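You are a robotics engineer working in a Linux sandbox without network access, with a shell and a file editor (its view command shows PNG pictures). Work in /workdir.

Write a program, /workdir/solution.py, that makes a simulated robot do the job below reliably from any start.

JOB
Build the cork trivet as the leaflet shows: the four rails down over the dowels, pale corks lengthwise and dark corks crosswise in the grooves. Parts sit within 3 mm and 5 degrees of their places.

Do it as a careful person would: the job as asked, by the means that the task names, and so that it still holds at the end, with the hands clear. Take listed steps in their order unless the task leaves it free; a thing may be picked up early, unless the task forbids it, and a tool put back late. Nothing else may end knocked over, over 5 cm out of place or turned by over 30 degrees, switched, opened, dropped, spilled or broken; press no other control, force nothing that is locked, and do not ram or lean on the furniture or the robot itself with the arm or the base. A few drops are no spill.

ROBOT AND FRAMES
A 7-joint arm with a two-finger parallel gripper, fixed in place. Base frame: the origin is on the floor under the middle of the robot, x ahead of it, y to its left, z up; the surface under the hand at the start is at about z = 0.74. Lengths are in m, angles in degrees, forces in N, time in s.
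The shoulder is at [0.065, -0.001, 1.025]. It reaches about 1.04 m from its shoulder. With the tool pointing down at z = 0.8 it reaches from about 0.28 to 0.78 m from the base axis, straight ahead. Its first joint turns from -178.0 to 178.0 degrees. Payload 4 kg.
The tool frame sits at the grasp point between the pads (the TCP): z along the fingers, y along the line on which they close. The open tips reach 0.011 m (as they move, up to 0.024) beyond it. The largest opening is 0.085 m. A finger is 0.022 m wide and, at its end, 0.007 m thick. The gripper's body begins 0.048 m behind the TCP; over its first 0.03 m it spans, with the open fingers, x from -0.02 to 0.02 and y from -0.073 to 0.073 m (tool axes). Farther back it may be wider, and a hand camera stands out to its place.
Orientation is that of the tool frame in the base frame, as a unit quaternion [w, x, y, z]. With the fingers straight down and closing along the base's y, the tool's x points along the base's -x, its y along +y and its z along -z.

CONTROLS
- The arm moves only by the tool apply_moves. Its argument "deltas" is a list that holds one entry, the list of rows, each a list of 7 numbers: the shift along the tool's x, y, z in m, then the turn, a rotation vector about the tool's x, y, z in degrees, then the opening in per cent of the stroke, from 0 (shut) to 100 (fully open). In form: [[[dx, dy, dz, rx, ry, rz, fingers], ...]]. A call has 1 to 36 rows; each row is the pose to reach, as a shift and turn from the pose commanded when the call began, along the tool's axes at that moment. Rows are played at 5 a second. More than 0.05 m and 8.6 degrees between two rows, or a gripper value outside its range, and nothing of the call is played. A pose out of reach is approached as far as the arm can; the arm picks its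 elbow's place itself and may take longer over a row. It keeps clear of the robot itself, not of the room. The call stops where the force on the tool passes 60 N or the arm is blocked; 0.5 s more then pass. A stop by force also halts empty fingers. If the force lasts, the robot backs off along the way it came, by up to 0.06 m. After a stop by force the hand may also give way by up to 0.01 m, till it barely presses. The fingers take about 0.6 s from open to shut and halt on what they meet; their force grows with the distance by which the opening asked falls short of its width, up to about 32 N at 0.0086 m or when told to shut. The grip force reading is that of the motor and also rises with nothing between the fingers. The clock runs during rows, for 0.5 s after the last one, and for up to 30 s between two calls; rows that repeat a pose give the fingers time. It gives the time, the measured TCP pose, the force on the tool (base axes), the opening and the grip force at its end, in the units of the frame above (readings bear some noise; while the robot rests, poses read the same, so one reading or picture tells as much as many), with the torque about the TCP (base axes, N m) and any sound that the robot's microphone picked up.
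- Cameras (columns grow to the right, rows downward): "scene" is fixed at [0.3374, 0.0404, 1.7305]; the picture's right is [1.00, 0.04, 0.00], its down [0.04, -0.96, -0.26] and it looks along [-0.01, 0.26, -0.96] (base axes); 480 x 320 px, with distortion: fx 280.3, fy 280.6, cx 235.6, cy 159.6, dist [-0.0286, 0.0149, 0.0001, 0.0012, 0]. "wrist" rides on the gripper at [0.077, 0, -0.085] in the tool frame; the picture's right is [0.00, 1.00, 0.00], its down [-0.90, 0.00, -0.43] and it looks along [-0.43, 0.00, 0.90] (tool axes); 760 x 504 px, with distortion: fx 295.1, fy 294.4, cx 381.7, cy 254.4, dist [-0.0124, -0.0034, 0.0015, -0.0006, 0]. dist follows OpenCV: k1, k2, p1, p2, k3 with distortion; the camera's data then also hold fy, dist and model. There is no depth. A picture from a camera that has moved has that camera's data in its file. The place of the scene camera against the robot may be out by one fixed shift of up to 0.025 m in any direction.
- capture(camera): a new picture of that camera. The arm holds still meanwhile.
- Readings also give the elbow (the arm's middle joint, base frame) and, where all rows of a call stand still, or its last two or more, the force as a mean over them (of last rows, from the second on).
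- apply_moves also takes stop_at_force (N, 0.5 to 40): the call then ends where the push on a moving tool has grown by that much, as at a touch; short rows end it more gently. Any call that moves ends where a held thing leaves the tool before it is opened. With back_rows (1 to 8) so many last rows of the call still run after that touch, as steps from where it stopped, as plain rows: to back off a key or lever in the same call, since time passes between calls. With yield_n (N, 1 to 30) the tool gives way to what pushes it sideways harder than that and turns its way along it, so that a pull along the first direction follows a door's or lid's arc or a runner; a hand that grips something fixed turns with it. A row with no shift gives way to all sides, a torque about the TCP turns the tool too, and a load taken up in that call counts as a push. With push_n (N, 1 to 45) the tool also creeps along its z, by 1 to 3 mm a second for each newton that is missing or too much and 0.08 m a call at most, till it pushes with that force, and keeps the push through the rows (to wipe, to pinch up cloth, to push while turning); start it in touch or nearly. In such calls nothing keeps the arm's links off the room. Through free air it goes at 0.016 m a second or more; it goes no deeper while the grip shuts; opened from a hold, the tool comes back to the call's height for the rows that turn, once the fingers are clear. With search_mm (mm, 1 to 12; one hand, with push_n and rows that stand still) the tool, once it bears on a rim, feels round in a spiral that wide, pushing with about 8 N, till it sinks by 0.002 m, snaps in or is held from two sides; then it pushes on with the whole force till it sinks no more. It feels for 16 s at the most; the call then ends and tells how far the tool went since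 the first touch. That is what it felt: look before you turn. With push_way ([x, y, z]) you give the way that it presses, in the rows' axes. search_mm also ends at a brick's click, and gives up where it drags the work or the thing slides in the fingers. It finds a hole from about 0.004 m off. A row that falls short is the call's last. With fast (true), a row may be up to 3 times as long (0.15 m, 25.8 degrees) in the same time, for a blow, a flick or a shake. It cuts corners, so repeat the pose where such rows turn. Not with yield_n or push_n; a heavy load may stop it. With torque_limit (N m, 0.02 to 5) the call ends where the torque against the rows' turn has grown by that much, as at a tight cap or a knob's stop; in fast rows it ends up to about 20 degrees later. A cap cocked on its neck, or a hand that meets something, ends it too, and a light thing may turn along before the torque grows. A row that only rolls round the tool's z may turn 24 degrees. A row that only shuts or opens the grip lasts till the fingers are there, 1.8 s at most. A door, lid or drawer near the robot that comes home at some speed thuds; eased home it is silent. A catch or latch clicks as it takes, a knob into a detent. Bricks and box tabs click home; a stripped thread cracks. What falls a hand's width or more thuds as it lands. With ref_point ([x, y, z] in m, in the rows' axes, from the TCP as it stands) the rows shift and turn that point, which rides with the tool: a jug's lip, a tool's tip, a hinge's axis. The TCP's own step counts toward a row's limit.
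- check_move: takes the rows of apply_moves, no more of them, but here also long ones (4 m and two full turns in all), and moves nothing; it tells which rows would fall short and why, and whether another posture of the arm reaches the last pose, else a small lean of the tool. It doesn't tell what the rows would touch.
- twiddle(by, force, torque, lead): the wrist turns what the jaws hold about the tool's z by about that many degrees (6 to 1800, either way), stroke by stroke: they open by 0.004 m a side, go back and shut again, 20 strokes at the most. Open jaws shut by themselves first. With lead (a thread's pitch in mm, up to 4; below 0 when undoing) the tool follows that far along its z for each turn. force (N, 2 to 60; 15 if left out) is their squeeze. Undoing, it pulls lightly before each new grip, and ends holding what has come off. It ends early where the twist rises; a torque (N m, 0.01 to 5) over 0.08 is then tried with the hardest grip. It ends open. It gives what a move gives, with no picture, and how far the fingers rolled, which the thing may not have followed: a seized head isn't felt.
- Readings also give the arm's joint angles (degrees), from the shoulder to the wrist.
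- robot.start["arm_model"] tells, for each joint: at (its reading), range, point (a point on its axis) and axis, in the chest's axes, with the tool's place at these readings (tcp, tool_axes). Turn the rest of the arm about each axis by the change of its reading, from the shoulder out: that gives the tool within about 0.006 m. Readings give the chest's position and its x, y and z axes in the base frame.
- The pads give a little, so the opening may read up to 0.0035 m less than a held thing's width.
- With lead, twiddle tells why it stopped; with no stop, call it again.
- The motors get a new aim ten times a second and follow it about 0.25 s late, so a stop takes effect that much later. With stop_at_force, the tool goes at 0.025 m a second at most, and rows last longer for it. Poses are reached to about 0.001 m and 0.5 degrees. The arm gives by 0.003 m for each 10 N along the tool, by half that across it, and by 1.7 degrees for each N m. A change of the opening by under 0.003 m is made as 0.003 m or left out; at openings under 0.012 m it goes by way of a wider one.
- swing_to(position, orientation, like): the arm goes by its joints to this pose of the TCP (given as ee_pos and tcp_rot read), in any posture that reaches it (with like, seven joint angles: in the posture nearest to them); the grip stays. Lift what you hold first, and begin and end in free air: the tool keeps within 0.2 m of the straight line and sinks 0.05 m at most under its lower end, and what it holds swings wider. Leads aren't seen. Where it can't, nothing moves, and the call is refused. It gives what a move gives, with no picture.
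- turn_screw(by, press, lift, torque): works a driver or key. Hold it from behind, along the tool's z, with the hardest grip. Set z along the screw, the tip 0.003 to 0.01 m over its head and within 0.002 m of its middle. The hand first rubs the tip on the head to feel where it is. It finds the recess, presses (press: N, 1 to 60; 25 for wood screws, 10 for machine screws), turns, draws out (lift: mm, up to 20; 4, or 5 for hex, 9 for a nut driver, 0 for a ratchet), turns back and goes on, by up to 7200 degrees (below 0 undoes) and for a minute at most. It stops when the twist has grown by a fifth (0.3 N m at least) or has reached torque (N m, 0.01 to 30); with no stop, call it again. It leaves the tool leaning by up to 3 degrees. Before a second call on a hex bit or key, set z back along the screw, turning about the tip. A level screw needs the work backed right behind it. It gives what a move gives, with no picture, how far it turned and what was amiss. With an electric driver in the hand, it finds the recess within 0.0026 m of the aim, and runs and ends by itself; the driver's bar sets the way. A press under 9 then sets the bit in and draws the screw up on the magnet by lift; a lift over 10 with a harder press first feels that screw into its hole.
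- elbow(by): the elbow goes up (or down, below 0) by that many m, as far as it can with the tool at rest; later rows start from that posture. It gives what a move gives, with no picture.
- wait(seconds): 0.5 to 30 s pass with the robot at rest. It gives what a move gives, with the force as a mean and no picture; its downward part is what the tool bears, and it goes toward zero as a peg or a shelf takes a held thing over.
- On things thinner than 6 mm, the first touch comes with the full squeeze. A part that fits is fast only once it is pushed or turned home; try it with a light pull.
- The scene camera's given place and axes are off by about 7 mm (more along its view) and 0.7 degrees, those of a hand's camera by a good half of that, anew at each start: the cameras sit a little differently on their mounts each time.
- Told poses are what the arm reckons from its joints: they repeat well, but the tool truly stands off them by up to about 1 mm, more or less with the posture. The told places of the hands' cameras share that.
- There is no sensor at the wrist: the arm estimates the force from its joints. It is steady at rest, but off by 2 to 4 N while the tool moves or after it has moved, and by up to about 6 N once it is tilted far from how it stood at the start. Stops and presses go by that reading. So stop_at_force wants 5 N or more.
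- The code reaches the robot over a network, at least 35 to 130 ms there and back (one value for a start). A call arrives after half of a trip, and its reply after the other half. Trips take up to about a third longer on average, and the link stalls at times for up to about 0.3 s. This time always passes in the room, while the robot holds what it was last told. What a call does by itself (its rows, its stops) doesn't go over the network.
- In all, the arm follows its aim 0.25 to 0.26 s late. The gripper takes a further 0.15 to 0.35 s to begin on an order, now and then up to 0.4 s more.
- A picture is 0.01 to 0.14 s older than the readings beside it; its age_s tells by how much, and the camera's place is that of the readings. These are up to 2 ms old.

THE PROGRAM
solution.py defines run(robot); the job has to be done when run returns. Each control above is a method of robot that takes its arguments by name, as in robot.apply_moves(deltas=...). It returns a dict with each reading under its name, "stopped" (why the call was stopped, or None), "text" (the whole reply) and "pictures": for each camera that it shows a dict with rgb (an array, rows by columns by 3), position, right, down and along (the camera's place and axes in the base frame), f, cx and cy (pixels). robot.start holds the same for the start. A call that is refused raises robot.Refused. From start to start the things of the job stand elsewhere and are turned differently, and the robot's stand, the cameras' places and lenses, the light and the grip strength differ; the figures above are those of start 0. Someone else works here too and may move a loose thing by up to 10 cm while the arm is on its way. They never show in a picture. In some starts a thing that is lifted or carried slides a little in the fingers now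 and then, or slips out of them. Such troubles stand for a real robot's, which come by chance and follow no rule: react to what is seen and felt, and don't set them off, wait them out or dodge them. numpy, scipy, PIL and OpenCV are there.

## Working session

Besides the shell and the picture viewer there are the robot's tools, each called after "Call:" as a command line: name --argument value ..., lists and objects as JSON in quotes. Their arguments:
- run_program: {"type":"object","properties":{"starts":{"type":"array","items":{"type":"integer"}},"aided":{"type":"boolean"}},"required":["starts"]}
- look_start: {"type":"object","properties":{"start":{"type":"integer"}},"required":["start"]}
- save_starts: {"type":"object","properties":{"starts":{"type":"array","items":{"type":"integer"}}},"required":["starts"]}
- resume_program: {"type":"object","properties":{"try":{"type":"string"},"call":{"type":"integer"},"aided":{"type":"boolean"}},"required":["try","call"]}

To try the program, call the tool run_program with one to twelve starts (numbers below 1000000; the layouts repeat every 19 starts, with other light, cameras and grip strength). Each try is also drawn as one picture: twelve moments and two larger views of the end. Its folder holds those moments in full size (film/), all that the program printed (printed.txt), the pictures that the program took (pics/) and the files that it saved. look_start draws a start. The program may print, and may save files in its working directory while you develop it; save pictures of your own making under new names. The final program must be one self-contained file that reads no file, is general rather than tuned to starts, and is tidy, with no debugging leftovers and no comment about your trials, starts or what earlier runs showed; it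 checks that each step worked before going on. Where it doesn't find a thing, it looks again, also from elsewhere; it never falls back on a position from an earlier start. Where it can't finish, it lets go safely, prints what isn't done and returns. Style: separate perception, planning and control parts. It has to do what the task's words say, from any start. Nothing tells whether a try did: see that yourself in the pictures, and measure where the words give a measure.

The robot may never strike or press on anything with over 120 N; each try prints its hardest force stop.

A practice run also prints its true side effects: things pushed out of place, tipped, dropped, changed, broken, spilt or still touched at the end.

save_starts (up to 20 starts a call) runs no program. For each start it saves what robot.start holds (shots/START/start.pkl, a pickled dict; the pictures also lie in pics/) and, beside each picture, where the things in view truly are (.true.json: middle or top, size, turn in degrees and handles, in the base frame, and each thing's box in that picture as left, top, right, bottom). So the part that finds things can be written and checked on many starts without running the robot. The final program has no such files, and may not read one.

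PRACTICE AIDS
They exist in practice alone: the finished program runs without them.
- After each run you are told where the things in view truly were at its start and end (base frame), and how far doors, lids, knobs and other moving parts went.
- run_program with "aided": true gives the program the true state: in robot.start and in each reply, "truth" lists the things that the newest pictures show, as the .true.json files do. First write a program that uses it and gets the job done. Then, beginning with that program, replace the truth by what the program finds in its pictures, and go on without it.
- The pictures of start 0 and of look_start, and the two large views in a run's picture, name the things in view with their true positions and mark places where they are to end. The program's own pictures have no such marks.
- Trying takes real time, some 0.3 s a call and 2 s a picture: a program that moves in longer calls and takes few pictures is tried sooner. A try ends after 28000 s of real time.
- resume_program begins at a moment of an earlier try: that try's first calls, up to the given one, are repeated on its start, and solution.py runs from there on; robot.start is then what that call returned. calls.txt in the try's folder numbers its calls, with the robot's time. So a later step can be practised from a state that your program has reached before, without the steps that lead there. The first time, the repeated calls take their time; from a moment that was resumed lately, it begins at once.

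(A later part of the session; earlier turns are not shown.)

```bash
cd /workdir && ls -la . src dev runs && cat src/00_head.py src/10_geometry.py
```

```text
.:
total 68
drwxr-xr-x  9 agent agent  4096 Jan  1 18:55 .
drwxr-xr-x 22 root  root   4096 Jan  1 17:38 ..
drwxr-xr-x  2 agent agent  4096 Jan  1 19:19 dev
drwxr-xr-x  2 agent agent  4096 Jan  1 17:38 pics
drwxr-xr-x 13 agent agent  4096 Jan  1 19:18 runs
drwxr-xr-x 21 agent agent  4096 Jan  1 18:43 shots
-rw-r--r--  1 agent agent 31996 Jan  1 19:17 solution.py
drwxr-xr-x  2 agent agent  4096 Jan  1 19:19 src
drwxr-xr-x  3 agent agent  4096 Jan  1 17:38 start0
drwxr-xr-x  2 agent agent  4096 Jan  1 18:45 v

dev:
total 56
drwxr-xr-x 2 agent agent 4096 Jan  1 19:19 .
drwxr-xr-x 9 agent agent 4096 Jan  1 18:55 ..
-rw-r--r-- 1 agent agent 1092 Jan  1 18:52 col.py
-rw-r--r-- 1 agent agent 5215 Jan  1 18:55 exp1.py
-rw-r--r-- 1 agent agent  443 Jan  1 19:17 exp2.py
-rw-r--r-- 1 agent agent 6072 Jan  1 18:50 geo.py
-rw-r--r-- 1 agent agent 1291 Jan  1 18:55 hooks.py
-rw-r--r-- 1 agent agent 1950 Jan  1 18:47 lib0.py
-rw-r--r-- 1 agent agent 3541 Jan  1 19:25 off.py
-rw-r--r-- 1 agent agent  358 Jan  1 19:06 t1.py
-rw-r--r-- 1 agent agent  684 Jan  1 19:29 t2.py
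-rw-r--r-- 1 agent agent  984 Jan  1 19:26 t3.py

runs:
total 52
drwxr-xr-x 13 agent agent 4096 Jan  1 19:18 .
drwxr-xr-x  9 agent agent 4096 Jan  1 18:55 ..
drwxr-xr-x  3 agent agent 4096 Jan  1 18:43 002_start1
drwxr-xr-x  4 agent agent 4096 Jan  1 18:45 003_start3
drwxr-xr-x  4 agent agent 4096 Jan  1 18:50 004_start0
drwxr-xr-x  4 agent agent 4096 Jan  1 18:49 004_start3
drwxr-xr-x  4 agent agent 4096 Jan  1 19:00 005_start0
drwxr-xr-x  4 agent agent 4096 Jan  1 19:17 007_start2
drwxr-xr-x  4 agent agent 4096 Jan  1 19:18 008_start1
drwxr-xr-x  4 agent agent 4096 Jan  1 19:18 008_start13
drwxr-xr-x  4 agent agent 4096 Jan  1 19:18 008_start18
drwxr-xr-x  4 agent agent 4096 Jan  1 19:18 008_start5
drwxr-xr-x  4 agent agent 4096 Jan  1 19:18 008_start9

src:
total 76
drwxr-xr-x 2 agent agent  4096 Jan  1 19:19 .
drwxr-xr-x 9 agent agent  4096 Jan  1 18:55 ..
-rw-r--r-- 1 agent agent   494 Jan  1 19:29 00_head.py
-rw-r--r-- 1 agent agent 13018 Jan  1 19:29 10_geometry.py
-rw-r--r-- 1 agent agent 12310 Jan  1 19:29 20_perception.py
-rw-r--r-- 1 agent agent  7801 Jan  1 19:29 25_detection.py
-rw-r--r-- 1 agent agent 14387 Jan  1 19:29 30_planning.py
-rw-r--r-- 1 agent agent  4545 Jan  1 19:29 40_control.py
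"""Builds the cork trivet in the leaflet's order: long rails, short rails, pale corks, dark corks.

Parts: geometry (frames and the shapes of the kit), perception (model fits in the hand camera's
pictures), planning (reach, clearance, grasps), control (arm moves) and the job itself.
Lengths are in metres, angles in degrees.
"""
import functools
import itertools
import math
from dataclasses import dataclass, field

import cv2
import numpy as np
from scipy.spatial.transform import Rotation


# ======================================================================================
# Geometry
# ======================================================================================

UP = np.array([0.0, 0.0, 1.0])
TABLE_Z = 0.74
SHOULDER = np.array([0.06, 0.0, 1.025])

PITCH = 0.0554                   # of the squares that hold two grooves each
RIB = 0.003
PLATE_HALF = (0.1014, 0.0737)
PLATE_EDGE, PLATE_TOP, RIB_TOP, DOWEL_TOP = 0.0065, 0.008, 0.0185, 0.024
RAIL_SIDE = 0.016
HOLE_RADIUS = 0.0035
CORK_RADIUS, CORK_LENGTH = 0.012, 0.049


def unit(v):
    return v / np.maximum(np.linalg.norm(v, axis=-1, keepdims=True), 1e-12)


def wrap(angle, period=360.0):
    return (angle + period / 2) % period - period / 2


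def bearing(v):
    return math.degrees(math.atan2(v[1], v[0]))


def direction(angle):
    return np.array([math.cos(math.radians(angle)), math.sin(math.radians(angle)), 0.0])


def turn(rotvec):
    return Rotation.from_rotvec(np.radians(rotvec)).as_matrix()


class Pose:
    """A rigid frame: p is its origin, the columns of R are its axes."""

    def __init__(self, p=(0, 0, 0), R=None):
        self.p = np.array(p, float)
        self.R = np.eye(3) if R is None else np.array(R, float)

    @staticmethod
    def flat(p, yaw):
        return Pose(p, turn((0, 0, yaw)))

    def __matmul__(self, other):
        return Pose(self.R @ other.p + self.p, self.R @ other.R)

    def inverse(self):
        return Pose(-self.R.T @ self.p, self.R.T)

    def out(self, points):
        return np.asarray(points) @ self.R.T + self.p

    def into(self, points):
        return (np.asarray(points) - self.p) @ self.R

    def shifted(self, by):
        return Pose(self.p + by, self.R)

    def nudged(self, step):
        """Moved along (m) and about (degrees) its own axes."""
        return self @ Pose(step[:3], turn(step[3:]))

    def step_to(self, other):
        local = self.inverse() @ other
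        return np.r_[local.p, Rotation.from_matrix(local.R).as_rotvec(degrees=True)]

    @property
    def yaw(self):
        return bearing(self.R[:, 0])


@dataclass
class Edges:
    """Points on edges, the way that each edge runs, and the way off the surface it bounds."""
    points: np.ndarray
    along: np.ndarray
    off: np.ndarray

    def __getitem__(self, keep):
        return Edges(self.points[keep], self.along[keep], self.off[keep])

    def __len__(self):
        return len(self.points)

    @staticmethod
    def line(a, b, off, spacing=0.004, inset=0.002):
        a, b = np.array(a, float), np.array(b, float)
        length = np.linalg.norm(b - a)
        along = (b - a) / length
        at = np.linspace(inset, length - inset, max(2, int(length / spacing)))
        return Edges(a + at[:, None] * along, np.tile(along, (len(at), 1)),
                     np.tile(np.array(off, float), (len(at), 1)))

    @staticmethod
    def join(parts):
        return Edges(*(np.concatenate([getattr(e, name) for e in parts])
                       for name in ("points", "along", "off")))


class Box:
    def __init__(self, low, high):
        self.low, self.high = np.minimum(low, high), np.maximum(low, high)
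        self.corners = np.array(list(itertools.product(*zip(self.low, self.high))))

    def distance(self, points):
        beyond = np.maximum(self.low - points, points - self.high)
        return np.linalg.norm(np.maximum(beyond, 0), axis=-1) + np.minimum(beyond.max(-1), 0)

    def entry(self, eye, rays):
        """How far along each ray it is met; infinite for a miss."""
        rays = np.where(np.abs(rays) < 1e-9, 1e-9, rays)
        a, b = (self.low - eye) / rays, (self.high - eye) / rays
        near, far = np.minimum(a, b).max(-1), np.maximum(a, b).min(-1)
        return np.where((near < far) & (far > 0), near, np.inf)

    def skin(self, spacing):
        """Points all over its surface."""
        grid = np.stack(np.meshgrid(*(np.linspace(a, b, 1 + math.ceil((b - a) / spacing))
                                      for a, b in zip(self.low, self.high))), -1).reshape(-1, 3)
        return grid[self.distance(grid) > -1e-6]

    def outline(self, eye):
        parts, ends = [], (self.low, self.high)
        for k, side_i, side_j in itertools.product(range(3), (0, 1), (0, 1)):
            i, j = (k + 1) % 3, (k + 2) % 3
            a, b, off = self.low.copy(), self.high.copy(), np.zeros(3)
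            a[i] = b[i] = ends[side_i][i]
            a[j] = b[j] = ends[side_j][j]
            off[i], off[j] = 2 * side_i - 1, 2 * side_j - 1
            facing = (eye - a) * off > 0
            if facing[i] != facing[j]:
                short = b[k] - a[k] < 0.02
                parts.append(Edges.line(a, b, unit(off), 0.002 if short else 0.004))
        return Edges.join(parts)


class Cylinder:
    """Centred on the origin, with its axis along x."""

    def __init__(self, radius, length):
        self.radius, self.half = radius, length / 2
        angles = np.linspace(0, 2 * np.pi, 36, endpoint=False)
        self.spokes = np.c_[0 * angles, np.cos(angles), np.sin(angles)]
        self.corners = np.concatenate(
            [self.spokes * radius + (end, 0, 0) for end in (-self.half, self.half)])

    def distance(self, points):
        beyond = np.stack([np.abs(points[..., 0]) - self.half,
                           np.linalg.norm(points[..., 1:], axis=-1) - self.radius], -1)
        return np.linalg.norm(np.maximum(beyond, 0), axis=-1) + np.minimum(beyond.max(-1), 0)

    def skin(self, spacing):
        stations = np.linspace(-self.half, self.half, 1 + math.ceil(2 * self.half / spacing))
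        return np.concatenate([self.spokes[::3] * self.radius + (x, 0, 0) for x in stations])

    def entry(self, eye, rays):
        rays = np.where(np.abs(rays) < 1e-9, 1e-9, rays)
        a, b = (rays[..., 1:] ** 2).sum(-1), rays[..., 1:] @ eye[1:]
        square = b * b - a * (eye[1:] @ eye[1:] - self.radius ** 2)
        root = np.sqrt(np.maximum(square, 0))
        cap_a, cap_b = (-self.half - eye[0]) / rays[..., 0], (self.half - eye[0]) / rays[..., 0]
        near = np.maximum((-b - root) / a, np.minimum(cap_a, cap_b))
        far = np.minimum((-b + root) / a, np.maximum(cap_a, cap_b))
        return np.where((square > 0) & (near < far) & (far > 0), near, np.inf)

    def outline(self, eye):
        parts, axis = [], np.array([1.0, 0, 0])
        graze = math.acos(min(1.0, self.radius / max(np.linalg.norm(eye[1:]), 1e-9)))
        for angle in math.atan2(eye[2], eye[1]) + np.array([-graze, graze]):
            spoke = np.array([0, math.cos(angle), math.sin(angle)])
            parts.append(Edges.line(spoke * self.radius - axis * self.half,
                                    spoke * self.radius + axis * self.half, spoke, 0.002, 0.003))
        for end in (-1, 1):
            rim = self.spokes * self.radius + end * self.half * axis
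            lit = ((eye - rim) * self.spokes).sum(1)
            keep = ((lit > 0) != (end * eye[0] > self.half)) & (np.abs(lit) > 0.3 * np.abs(lit).max())
            parts.append(Edges(rim, np.cross(axis, self.spokes), unit(self.spokes + end * axis))[keep])
        return Edges.join(parts)


class Shape:
    """A kind of thing, made of boxes and cylinders in its own frame (x along it, z up)."""

    def __init__(self, name, material, solids):
        self.name, self.material, self.solids = name, material, solids
        self.corners = np.concatenate([solid.corners for solid in solids])
        self.skin = np.concatenate([solid.skin(0.008) for solid in solids])
        self.length, self.width = np.ptp(self.corners[:, :2], axis=0)

    def distance(self, points):
        return np.min([solid.distance(points) for solid in self.solids], axis=0)

    def entry(self, eye, rays):
        return np.min([solid.entry(eye, rays) for solid in self.solids], axis=0)

    def outline(self, eye):
        edges = Edges.join([solid.outline(eye) for solid in self.solids])
        if len(self.solids) == 1:
            return edges
        aside = unit(np.cross(edges.points - eye, edges.along))
        aside *= np.sign((aside * edges.off).sum(1))[:, None]
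        return edges[np.isinf(self.entry(eye, edges.points + 0.0004 * aside - eye))]


def rail_shape(name, half_length, tab_side):
    """A square bar with half-lapped ends; tab_side is -1 for low tabs and 1 for high ones."""
    h = RAIL_SIDE / 2
    body = half_length - RAIL_SIDE
    shape = Shape(name, "rail", [Box((-half_length, -h, 0), (half_length, h, tab_side * h)),
                                 Box((-body, -h, 0), (body, h, -tab_side * h))])
    shape.tab_side, shape.hole_x = tab_side, half_length - h
    return shape


LONG_RAIL = rail_shape("long rail", PLATE_HALF[0], -1)
SHORT_RAIL = rail_shape("short rail", PLATE_HALF[1], 1)
PALE_CORK = Shape("pale cork", "pale", [Cylinder(CORK_RADIUS, CORK_LENGTH)])
DARK_CORK = Shape("dark cork", "dark", [Cylinder(CORK_RADIUS, CORK_LENGTH)])
RAILS, CORKS = (LONG_RAIL, SHORT_RAIL), (PALE_CORK, DARK_CORK)
PARTS = RAILS + CORKS            # in the leaflet's order

WALL_HALF = (1.5 * PITCH + RIB / 2, PITCH + RIB / 2)
BOARD = Shape("board", "board", [
    Box((-PLATE_HALF[0], -PLATE_HALF[1], 0), (*PLATE_HALF, PLATE_EDGE)),
    Box((-WALL_HALF[0], -WALL_HALF[1], PLATE_EDGE), (*WALL_HALF, RIB_TOP))])
DOWELS = Shape("dowels", "board", [
    Box((x - 0.003, y - 0.003, 0), (x + 0.003, y + 0.003, DOWEL_TOP))
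    for x in (-LONG_RAIL.hole_x, LONG_RAIL.hole_x) for y in (-SHORT_RAIL.hole_x, SHORT_RAIL.hole_x)])

LEAFLET_WIDTH, LEAFLET_LEAN = 0.42, 20.0
LEAFLET = Shape("leaflet", "paper", [       # x along its foot, z up its face, with a margin all round
    Box((-LEAFLET_WIDTH / 2 - 0.015, -0.008, -0.01), (LEAFLET_WIDTH / 2 + 0.015, 0.12, 0.295))])


@dataclass(eq=False)
class Thing:
    shape: Shape
    pose: Pose

    def distance(self, points):
        return self.shape.distance(self.pose.into(points))

    def entry(self, eye, rays):
        return self.shape.entry(self.pose.into(eye), rays @ self.pose.R)

    @property
    def skin(self):
        return self.pose.out(self.shape.skin)

    def overlaps(self, other):
        """Whether much of its length lies in the other thing, so that both cannot be real."""
        core = self.pose.out(np.linspace(-0.5, 0.5, 11)[:, None] * (self.shape.length, 0, 0))
        return (other.distance(core) < 0.003).mean() > 0.4


def trivet_seats():
    """The place of each part in the board's frame, in the leaflet's order."""
    rail_z = PLATE_TOP + RAIL_SIDE / 2
    seats = [Thing(LONG_RAIL, Pose((0, side * SHORT_RAIL.hole_x, rail_z))) for side in (-1, 1)]
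    seats += [Thing(SHORT_RAIL, Pose.flat((side * LONG_RAIL.hole_x, 0, rail_z), 90)) for side in (-1, 1)]
    for shape, parity, yaw in ((PALE_CORK, 0, 0), (DARK_CORK, 1, 90)):
        for i, j, side in itertools.product(range(3), range(2), (-1, 1)):
            if (i + j) % 2 == parity:
                square = Pose.flat(((i - 1) * PITCH, (j - 0.5) * PITCH, PLATE_TOP + CORK_RADIUS), yaw)
                seats.append(Thing(shape, square @ Pose((0, side * PITCH / 4, 0))))
    return seats


SEATS = trivet_seats()
GROOVES = [seat for seat in SEATS if seat.shape in CORKS]
GROOVE_HALF = ((PITCH - RIB) / 2, (PITCH / 2 - RIB) / 2)


def rib_edges():
    """The rims of the twelve grooves, where the light rib tops end."""
    parts, (a, b) = [], GROOVE_HALF
    for groove, side in itertools.product(GROOVES, (-1, 1)):
        rim = Pose((*groove.pose.p[:2], RIB_TOP), groove.pose.R)
        parts.append(Edges.line(*rim.out([(-a, side * b, 0), (a, side * b, 0)]), -side * rim.R[:, 1], 0.007, 0.005))
        parts.append(Edges.line(*rim.out([(side * a, -b, 0), (side * a, b, 0)]), -side * rim.R[:, 0], 0.007, 0.004))
    return Edges.join(parts)


RIB_EDGES = rib_edges()

CAMERA_AT = np.array([0.077, 0.0, -0.085])      # in the tool frame
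SIGHT_SLANT = 11.5               # from the tool's z to the middle of the view that the fingers leave free
MAX_OPENING = 0.085
PAD_HALF, PAD_THICK = 0.011, 0.007


def tip_reach(opening):
    """How far the finger tips stand beyond the TCP: they swing out as they close."""
    return 0.024 - 0.057 * (1 - math.sqrt(1 - ((opening / 2 - 0.006) / 0.057) ** 2))


def finger_boxes(opening):
    """Pads and links of both fingers, in the tool frame."""
    tip, y = tip_reach(opening), opening / 2
    return [box for side in (-1, 1) for box in (
        Box((-PAD_HALF, side * y, tip - 0.038), (PAD_HALF, side * (y + PAD_THICK), tip)),
        Box((-0.008, side * y, tip - 0.05), (0.008, side * (y + 0.013), tip - 0.014)),
        Box((-0.014, side * (y + 0.004), tip - 0.06), (0.014, side * (y + 0.032), tip - 0.036)),
        Box((-0.02, side * min(y + 0.004, 0.012), -0.08), (0.02, side * (0.058 + 0.35 * y), tip - 0.05)))]


PALM = Box((-0.02, -0.045, -0.08), (0.02, 0.045, -0.048))
HAND_BOXES = [PALM,
              Box((-0.06, -0.045, -0.15), (0.045, 0.045, -0.08)),
              Box((0.055, -0.02, -0.125), (0.11, 0.02, -0.072)),
              Box((-0.047, -0.05, -0.31), (0.085, 0.05, -0.13))]
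```

```bash
cd /workdir && cat src/20_perception.py src/25_detection.py
```

```text
# ======================================================================================
# Perception
# ======================================================================================

TABLE_TINT = (-0.28, 0.20)       # ln(R/G) and ln(G/B) of the green table under neutral light


def ramp(value, zero, one):
    return np.clip((value - zero) / (one - zero), 0, 1)


def likeness(material, rgb):
    """How much balanced colours look like a material, from 0 to 1."""
    log = np.log(np.maximum(rgb, 0) + 4)
    red, yellow, light = log[..., 0] - log[..., 1], log[..., 1] - log[..., 2], rgb[..., 1]
    hue = red - yellow
    if material == "table":
        return ramp(red, -0.08, -0.16) * ramp(yellow, 0.0, 0.08)
    if material == "paper":
        return ramp(np.abs(red) + np.abs(yellow), 0.2, 0.12) * ramp(light, 110, 140)
    wood = ramp(red, 0.03, 0.12) * ramp(yellow, 0.02, 0.1)
    if material == "wood":
        return wood
    if material == "board":
        return wood * ramp(hue, -0.05, -0.11)
    if material == "pale":
        return wood * ramp(yellow, 0.1, 0.18) * ramp(hue, -0.02, -0.08)
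    return wood * ramp(hue, -0.13, -0.06) * ramp(light, 160, 130)


class View:
    """A picture of the hand camera, with its colours balanced on the green table."""

    def __init__(self, picture, tool, opening, mount, gains=None):
        self.picture, self.tool, self.opening = picture, tool, opening
        u, _, vt = np.linalg.svd(np.stack([picture[k] for k in ("right", "down", "along")], 1))
        self.told = Pose(picture["position"], u @ vt)
        self.camera = self.told @ mount
        raw = np.asarray(picture["rgb"], np.float32)
        self.gains = self.balance(raw) if gains is None else gains
        self.rgb = cv2.GaussianBlur(raw * self.gains, (0, 0), 0.7)
        self.soft = cv2.GaussianBlur(self.rgb, (0, 0), 1.1)
        self.height, self.width = raw.shape[:2]
        self.clear = self.hand_free()

    @staticmethod
    def balance(raw):
        soft = cv2.GaussianBlur(raw, (0, 0), 2)
        green = soft[(soft[..., 1] > 1.15 * soft[..., 0]) & (soft[..., 1] > 1.05 * soft[..., 2])]
        if len(green) < 5000:
            return np.ones(3, np.float32)
        wanted = 105 * np.exp([TABLE_TINT[0], 0, -TABLE_TINT[1]])
        return ((wanted - 4) / np.median(green, axis=0)).astype(np.float32)

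    def hand_free(self):
        """1 where the hand does not hide the scene."""
        mask = np.ones((self.height, self.width), np.uint8)
        for box in finger_boxes(self.opening) + [PALM]:
            pixels = self.project(self.tool.out(box.corners))
            cv2.fillConvexPoly(mask, cv2.convexHull(np.clip(pixels, -5000, 5000).astype(np.int32)), 0)
        return cv2.erode(mask, np.ones((7, 7), np.uint8), borderValue=0).astype(np.float32)

    def project(self, points, camera=None):
        local = (camera or self.camera).into(points)
        depth = np.maximum(local[..., 2], 1e-3)
        x, y = local[..., 0] / depth, local[..., 1] / depth
        k1, k2, p1, p2, k3 = self.picture["dist"]
        r2 = np.minimum(x * x + y * y, 4.0)
        radial = 1 + r2 * (k1 + r2 * (k2 + r2 * k3))
        far = x * x + y * y > 4.0
        xd = np.where(far, x, x * radial + 2 * p1 * x * y + p2 * (r2 + 2 * x * x))
        yd = np.where(far, y, y * radial + p1 * (r2 + 2 * y * y) + 2 * p2 * x * y)
        return np.stack([self.picture["f"] * xd + self.picture["cx"],
                         self.picture["fy"] * yd + self.picture["cy"]], -1)

    @staticmethod
    def sample(image, pixels):
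        """Bilinear samples at an array (rows, columns, 2) of pixel positions."""
        return cv2.remap(image, np.clip(pixels, -1e4, 1e4).astype(np.float32), None, cv2.INTER_LINEAR,
                         borderMode=cv2.BORDER_CONSTANT)

    def sees(self, points, others=()):
        """Which points lie in the picture, hidden neither by the hand nor by other things."""
        seen = self.sample(self.clear, self.project(points)[None])[0] > 0.99
        for other in others:
            seen &= other.entry(self.camera.p, points - self.camera.p) > 0.995
        return seen


@dataclass
class Matches:
    """Model points paired with picture edges: pixels on these edges and their normals."""
    view: View
    points: np.ndarray
    pixels: np.ndarray
    normals: np.ndarray
    lengthwise: np.ndarray      # for each edge point sought: whether it runs along the model's x
    found: np.ndarray           # and whether it was paired

    def misses(self, pose, camera=None):
        return ((self.view.project(pose.out(self.points), camera) - self.pixels) * self.normals).sum(1)


def match_edges(view, pose, edges, material, reach, others=()):
    """Looks across each visible edge, `reach` metres either way, for the place where the material ends."""
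    edges = edges[view.sees(pose.out(edges.points), others)] if len(edges) else edges
    if len(edges) == 0:
        return Matches(view, edges.points, *np.zeros((2, 0, 2)), *np.zeros((2, 0), bool))
    pixels = view.project(pose.out(edges.points))
    along = unit(view.project(pose.out(edges.points + 1e-4 * edges.along)) - pixels)
    normals = along[:, ::-1] * (1, -1)
    outward = view.project(pose.out(edges.points + 1e-4 * edges.off)) - pixels
    normals *= np.where((normals * outward).sum(1) < 0, -1, 1)[:, None]
    span = max(2.0, reach * view.picture["f"] / np.linalg.norm(pose.out(edges.points.mean(0)) - view.camera.p))
    count = int(2 * span) + 8
    offsets = np.arange(-count, count + 1) * 0.5
    grid = pixels[:, None] + offsets[None, :, None] * normals[:, None]
    profile = np.mean([view.sample(view.rgb, grid + k * along[:, None]) for k in (-2, -1, 0, 1, 2)], axis=0)

    def band(values, first, last):
        """Means over a stretch of the profile, given in half pixels from each candidate place."""
        return np.mean([values[:, 8 + k:values.shape[1] - 8 + k] for k in range(first, last + 1)], axis=0)

    change = band(profile, -2, -1) - band(profile, 1, 2)
    if material == "rib":
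        strength = change[..., 0] + change[..., 1]
        score = ramp(strength, 0, 60) ** 0.5 * likeness("board", band(profile, -4, -2))
    else:
        contrast = np.stack([change.mean(-1), 1.5 * (change[..., 0] - change[..., 1]), change[..., 1] - change[..., 2]], -1)
        strength = np.linalg.norm(contrast, axis=-1)
        inside, outside = band(profile, -7, -3), band(profile, 3, 7)
        score = likeness(material, inside) * (1.0 - 0.75 * likeness(material, outside)) * ramp(strength, 1, 16) ** 0.7
    offsets = offsets[8:-8]
    peak = (strength >= np.roll(strength, 1, 1)) & (strength >= np.roll(strength, -1, 1))
    peak[:, [0, -1]] = False
    score = score * peak * (view.sample(view.clear, grid)[:, 8:-8] > 0.99)
    best = np.clip((score * np.exp(-0.35 * (offsets / span) ** 2)).argmax(1), 1, len(offsets) - 2)
    rows = np.arange(len(best))
    before, at, after = (strength[rows, best + k] for k in (-1, 0, 1))
    shift = offsets[best] + 0.25 * np.clip((before - after) / np.minimum(before - 2 * at + after, -1e-6), -2, 2)
    found = score[rows, best] > 0.15
    return Matches(view, edges.points[found], (pixels + shift[:, None] * normals)[found], normals[found],
                   np.abs(edges.along[:, 0]) > 0.7, found)


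def solve(misses, sigmas, scale, start=None, rounds=4):
    """Robust Gauss-Newton over parameters whose prior is zero with the given sigmas."""
    sigmas = np.asarray(sigmas, float)
    x = np.zeros(len(sigmas)) if start is None else start / sigmas
    probes = np.diag(np.minimum(1e-3, 1e-5 / sigmas))
    for _ in range(rounds):
        r = misses(x * sigmas)
        J = np.stack([(misses((x + probe) * sigmas) - r) / probe.sum() for probe in probes], 1)
        weighted = J.T / (scale ** 2 + r ** 2) * 0.25
        x = x - np.linalg.solve(weighted @ J + np.eye(len(x)), weighted @ r + x)
    return x * sigmas


class Fit:
    """A pose with the shares of its visible edges, lengthwise and crosswise, that the pictures confirm."""

    def __init__(self, pose, matches):
        self.pose, self.matches = pose, matches
        sought = np.concatenate([m.lengthwise for m in matches])
        confirmed = np.concatenate([m.lengthwise[m.found][np.abs(m.misses(pose)) < 1.0] for m in matches])
        self.lengthwise, self.crosswise = ((confirmed == way).sum() / max(8, (sought == way).sum())
                                           for way in (True, False))
        self.support = math.sqrt(self.lengthwise * self.crosswise)


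def fit_edges(find_matches, guess, sigmas, reach, prior=None):
    """Moves a guessed pose, by ever narrower searches, till its edges lie on those in the pictures."""
    prior, pose = prior or guess, guess
    reaches = [max(reach * 0.6 ** k, 0.001) for k in range(12) if k < 2 or reach * 0.6 ** (k - 2) > 0.001]
    for reach in reaches:
        matches = find_matches(pose, reach)
        if sum(len(m.points) for m in matches) < 12:
            break
        pose = prior.nudged(solve(lambda step: np.concatenate([m.misses(prior.nudged(step)) for m in matches]),
                                  sigmas, max(0.5, reach * 300), prior.step_to(pose)))
    return Fit(pose, matches)


def part_edges(shape, eye):
    """A part's outline as seen from a point in its frame; for a rail, the rims of holes near enough to see too."""
    parts = [shape.outline(eye)]
    if shape in RAILS:
        angles = np.linspace(0, 2 * np.pi, 12, endpoint=False)
        spokes = np.c_[np.cos(angles), np.sin(angles), 0 * angles]
        faces = sorted((0, shape.tab_side * RAIL_SIDE / 2))
        for end in (-1, 1):
            middle = np.array([end * shape.hole_x, 0, faces[int(eye[2] > 0)]])
            distance = np.linalg.norm(eye - middle)
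            if abs(eye[2]) > distance ** 2 / 0.3:
                rim = middle + spokes * HOLE_RADIUS
                parts.append(Edges(rim, np.cross(UP, spokes), -spokes)[shape.entry(eye, rim - eye) > 0.999])
    return Edges.join(parts)


def fit_part(views, shape, guess, sigmas, reach, others=(), prior=None):
    def find_matches(pose, reach):
        return [match_edges(view, pose, part_edges(shape, pose.into(view.camera.p)), shape.material, reach, others)
                for view in views]
    return fit_edges(find_matches, guess, sigmas, reach, prior)


def fit_board(view, guess, sigmas, reach, seated=(), others=()):
    """Fits the groove rims and the plate's outline, with the seated parts' outlines where they cover these."""
    def find_matches(pose, reach):
        eye = pose.into(view.camera.p)
        parts = [Thing(seat.shape, pose @ seat.pose) for seat in seated]
        matches = [match_edges(view, pose, RIB_EDGES, "rib", reach, parts + list(others))]
        rails = [seat for seat in seated if seat.shape in RAILS]
        bodies = [Thing(BOARD, Pose())] + rails
        for body in bodies:
            edges = body.shape.outline(body.pose.into(eye))
            edges = Edges(body.pose.out(edges.points), edges.along @ body.pose.R.T, edges.off @ body.pose.R.T)
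            aside = unit(np.cross(edges.points - eye, edges.along))
            aside *= np.sign((aside * edges.off).sum(1))[:, None]
            rays = edges.points + 0.0005 * aside - eye
            edges = edges[np.isinf(np.min([b.entry(eye, rays) for b in bodies], axis=0))]
            matches.append(match_edges(view, pose, edges, "wood", reach,
                                       [p for p in parts if p.shape in CORKS] + list(others)))
        return matches
    return fit_edges(find_matches, guess, sigmas, reach)


def calibrate(fits, board, mount):
    """The camera's true place on its mount and the board's pose, from fits in views from all round."""
    matches = [m for fit in fits for m in fit.matches]
    level = Pose.flat((*board.p[:2], TABLE_Z), board.yaw)

    def misses(x):
        mounted, pose = Pose().nudged(x[:6]), level.nudged(x[6:])
        return np.concatenate([m.misses(pose, m.view.told @ mounted) for m in matches])

    sigmas = [0.01] * 3 + [1.0] * 3 + [0.05, 0.05, 0.0005, 1e-3, 1e-3, 10.0]
    x = np.r_[Pose().step_to(mount), np.zeros(6)]
    for scale in (5.0, 2.0, 0.7):
        x = solve(misses, sigmas, scale, x, 5)
    return Pose().nudged(x[:6]), level.nudged(x[6:]), float(np.median(np.abs(misses(x))))


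class TopView:
    """Pictures laid onto the level plane of `frame`; each cell comes from the view that sees it most steeply."""

    def __init__(self, views, frame, half, cell, hiding=()):
        self.views, self.frame, self.cell = views, frame, cell
        x, y = np.meshgrid(*(np.arange(-h, h, cell) for h in half))
        self.points = frame.out(np.stack([x, y, 0 * x], -1))
        self.rgb = np.zeros(x.shape + (3,), np.float32)
        steepest, self.seen = np.full(x.shape, 0.45), np.zeros(x.shape, bool)
        for view in views:
            pixels, rays = view.project(self.points), self.points - view.camera.p
            steep = -unit(rays)[..., 2] * (view.sample(view.clear, pixels) > 0.99)
            better = steep > steepest
            for thing in hiding:
                better[better] = thing.entry(view.camera.p, rays[better]) > 1
            self.rgb[better] = view.sample(view.soft, pixels)[better]
            self.seen[better], steepest[better] = True, steep[better]

    def like(self, material):
        return (likeness(material, self.rgb) * self.seen).astype(np.float32)

    def cells(self, points):
        """Columns and rows under base-frame points."""
        return (self.frame.into(points)[:, :2] - self.frame.into(self.points[0, 0])[:2]) / self.cell

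    def at(self, values, points):
        return View.sample(values.astype(np.float32), self.cells(points)[None])[0]

    def within(self, outline, margin=0.0):
        """Which cells lie inside a convex outline of base-frame points, grown by `margin`."""
        hull = cv2.convexHull(np.round(self.cells(outline)).astype(np.int32))
        mask = cv2.fillConvexPoly(np.zeros(self.seen.shape, np.uint8), hull, 1)
        disc = cv2.getStructuringElement(cv2.MORPH_ELLIPSE, (2 * round(abs(margin) / self.cell) + 1,) * 2)
        return (cv2.dilate if margin > 0 else cv2.erode)(mask, disc) > 0

    def stencil(self, length, width, angle, offset=0.0):
        """A kernel that covers a turned rectangle, shifted sideways by `offset`."""
        reach = math.ceil(0.5 * math.hypot(length, width + 2 * abs(offset)) / self.cell) + 1
        x, y = np.meshgrid(*[np.arange(-reach, reach + 1) * self.cell] * 2)
        c, s = direction(angle)[:2]
        along, across = np.abs(c * x + s * y), np.abs(c * y - s * x - offset)
        return (ramp(along, (length + self.cell) / 2, (length - self.cell) / 2)
                * ramp(across, (width + self.cell) / 2, (width - self.cell) / 2)).astype(np.float32)

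    def peaks(self, scores, angles, least, apart):
        """The poses at which the best score over all angles is a local maximum, best first."""
        best, which = np.max(scores, axis=0), np.argmax(scores, axis=0)
        size = 2 * round(apart / self.cell) + 1
        cells = np.argwhere((best > least) & (best >= cv2.dilate(best, np.ones((size, size), np.uint8))))
        cells = sorted(map(tuple, cells), key=lambda cell: -best[cell])
        return [Pose.flat(self.points[cell], self.frame.yaw + angles[which[cell]]) for cell in cells]

    def rectangles(self, evidence, length, width, least):
        """Where a rectangle of this size is filled by the evidence and stands out from its surroundings."""
        evidence = np.where(self.seen, evidence, 0.3).astype(np.float32)
        angles = np.arange(0, 180, np.clip(math.degrees(0.012 / length) * 1.5, 5, 15))
        scores = []
        for angle in angles:
            outer = self.stencil(length + 0.016, width + 0.016, angle)
            inner = self.stencil(length - 0.002, width - 0.002, angle)
            inner = np.pad(inner, (len(outer) - len(inner)) // 2)
            kernel = inner / inner.sum() - 0.6 * (outer - inner) / (outer - inner).sum()
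            scores.append(cv2.filter2D(evidence, -1, kernel, borderType=cv2.BORDER_CONSTANT))
        return self.peaks(scores, angles, least, 0.45 * width)


def best_view(views, thing):
    """The view that shows most of a thing, and of these the steepest."""
    points = thing.pose.out(thing.shape.skin[::5])
    return max(views, key=lambda view: view.sees(points).mean() + 0.5 * unit(view.camera.p - thing.pose.p)[2])


def find_table(top):
    """The outline of the green table top, or None."""
    green = cv2.morphologyEx((top.like("table") > 0.5).astype(np.uint8), cv2.MORPH_OPEN, np.ones((3, 3)))
    _, labels, stats, _ = cv2.connectedComponentsWithStats(green)
    large = 1 + np.flatnonzero(stats[1:, cv2.CC_STAT_AREA] * top.cell ** 2 > 0.01)
    points = top.points[np.isin(labels, large)]
    return points[cv2.convexHull(points[:, :2].astype(np.float32), returnPoints=False)[:, 0]] if len(points) else None


def find_leaflet(top, table):
    """The leaflet, by the long straight foot, facing the robot, where its white face meets the green table."""
    evidence = top.like("paper") * top.within(table, -0.02) - top.like("table")
    angles, scores = np.arange(0, 360, 2.0), []
    away = unit((top.points - SHOULDER)[..., :2])
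    for angle in angles:
        face, front = (top.stencil(LEAFLET_WIDTH, 0.012, angle, side * 0.008) for side in (1, -1))
        facing = away @ direction(top.frame.yaw + angle + 90)[:2] > 0.55
        scores.append(facing * cv2.filter2D(evidence, -1, (face - front) / (2 * face.sum()), borderType=cv2.BORDER_CONSTANT))
    feet = top.peaks(scores, angles, 0.65, 0.03)
    return Thing(LEAFLET, feet[0].nudged((0, 0, 0, -LEAFLET_LEAN, 0, 0))) if feet else None


def find_board(top, table, sigmas, seated=(), others=()):
    """The best fit of the board, either way round, to the wooden rectangles of its size; or None."""
    fits = []
    for place in top.rectangles(top.like("wood") * top.within(table), BOARD.length, BOARD.width, 0.55)[:2]:
        for half_turn in (0, 180):
            guess = Pose.flat((*place.p[:2], TABLE_Z), place.yaw + half_turn)
            fits.append(fit_board(best_view(top.views, Thing(BOARD, guess)), guess, sigmas, 0.007, seated, others))
    return max(fits, key=lambda fit: fit.support, default=None)


def fit_loose(views, part, reach, level=True, others=()):
    """Fits a loose part, trying each way up for a rail and, unless it lies level, several slopes for a cork."""
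    if part.shape in RAILS:
        starts = [(roll, 0) for roll in (0, 90, 180, 270)]
        sigmas = [0.01, 0.01, 0.001, 1, 0.3, 5] if level else [0.01, 0.01, 0.01, 15, 5, 5]
    else:
        starts = [(0, 0)] if level else [(0, pitch) for pitch in (0, -20, 20)]
        sigmas = [0.01, 0.01, 0.003, 1e-3, 0.3, 10] if level else [0.01, 0.01, 0.01, 1e-3, 15, 10]
    fits = []
    for roll, pitch in starts:
        guess = part.pose.nudged((0, 0, 0, roll, pitch, 0))
        swapped = np.array(sigmas)[[0, 2, 1, 3, 5, 4]] if roll % 180 else sigmas
        fits.append(fit_part(views, part.shape, guess, swapped, reach, others))
        if fits[0].support > 0.93:
            break
    return max(fits, key=lambda fit: fit.support + 0.03 * (fit is fits[0]))


def find_parts(top, shapes, where, floor=0.0, least=0.6):
    """The parts that lie in the cells `where`, on a surface about `floor` above the table."""
    level, candidates = floor == 0, []
    for shape in shapes:
        for place in top.rectangles(top.like(shape.material) * where, shape.length, shape.width, 0.4)[:10]:
            part = Thing(shape, Pose.flat((*place.p[:2], TABLE_Z + floor + shape.width / 2 + 0.002 * (shape in CORKS)), place.yaw))
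            fit = fit_loose([best_view(top.views, part)], part, 0.006, level)
            if fit.support > least:
                candidates.append((fit.support + shape.length, Thing(shape, fit.pose)))
    parts = []
    for _, part in sorted(candidates, key=lambda candidate: -candidate[0]):
        if not any(part.overlaps(other) for other in parts):
            parts.append(part)
    return parts
```

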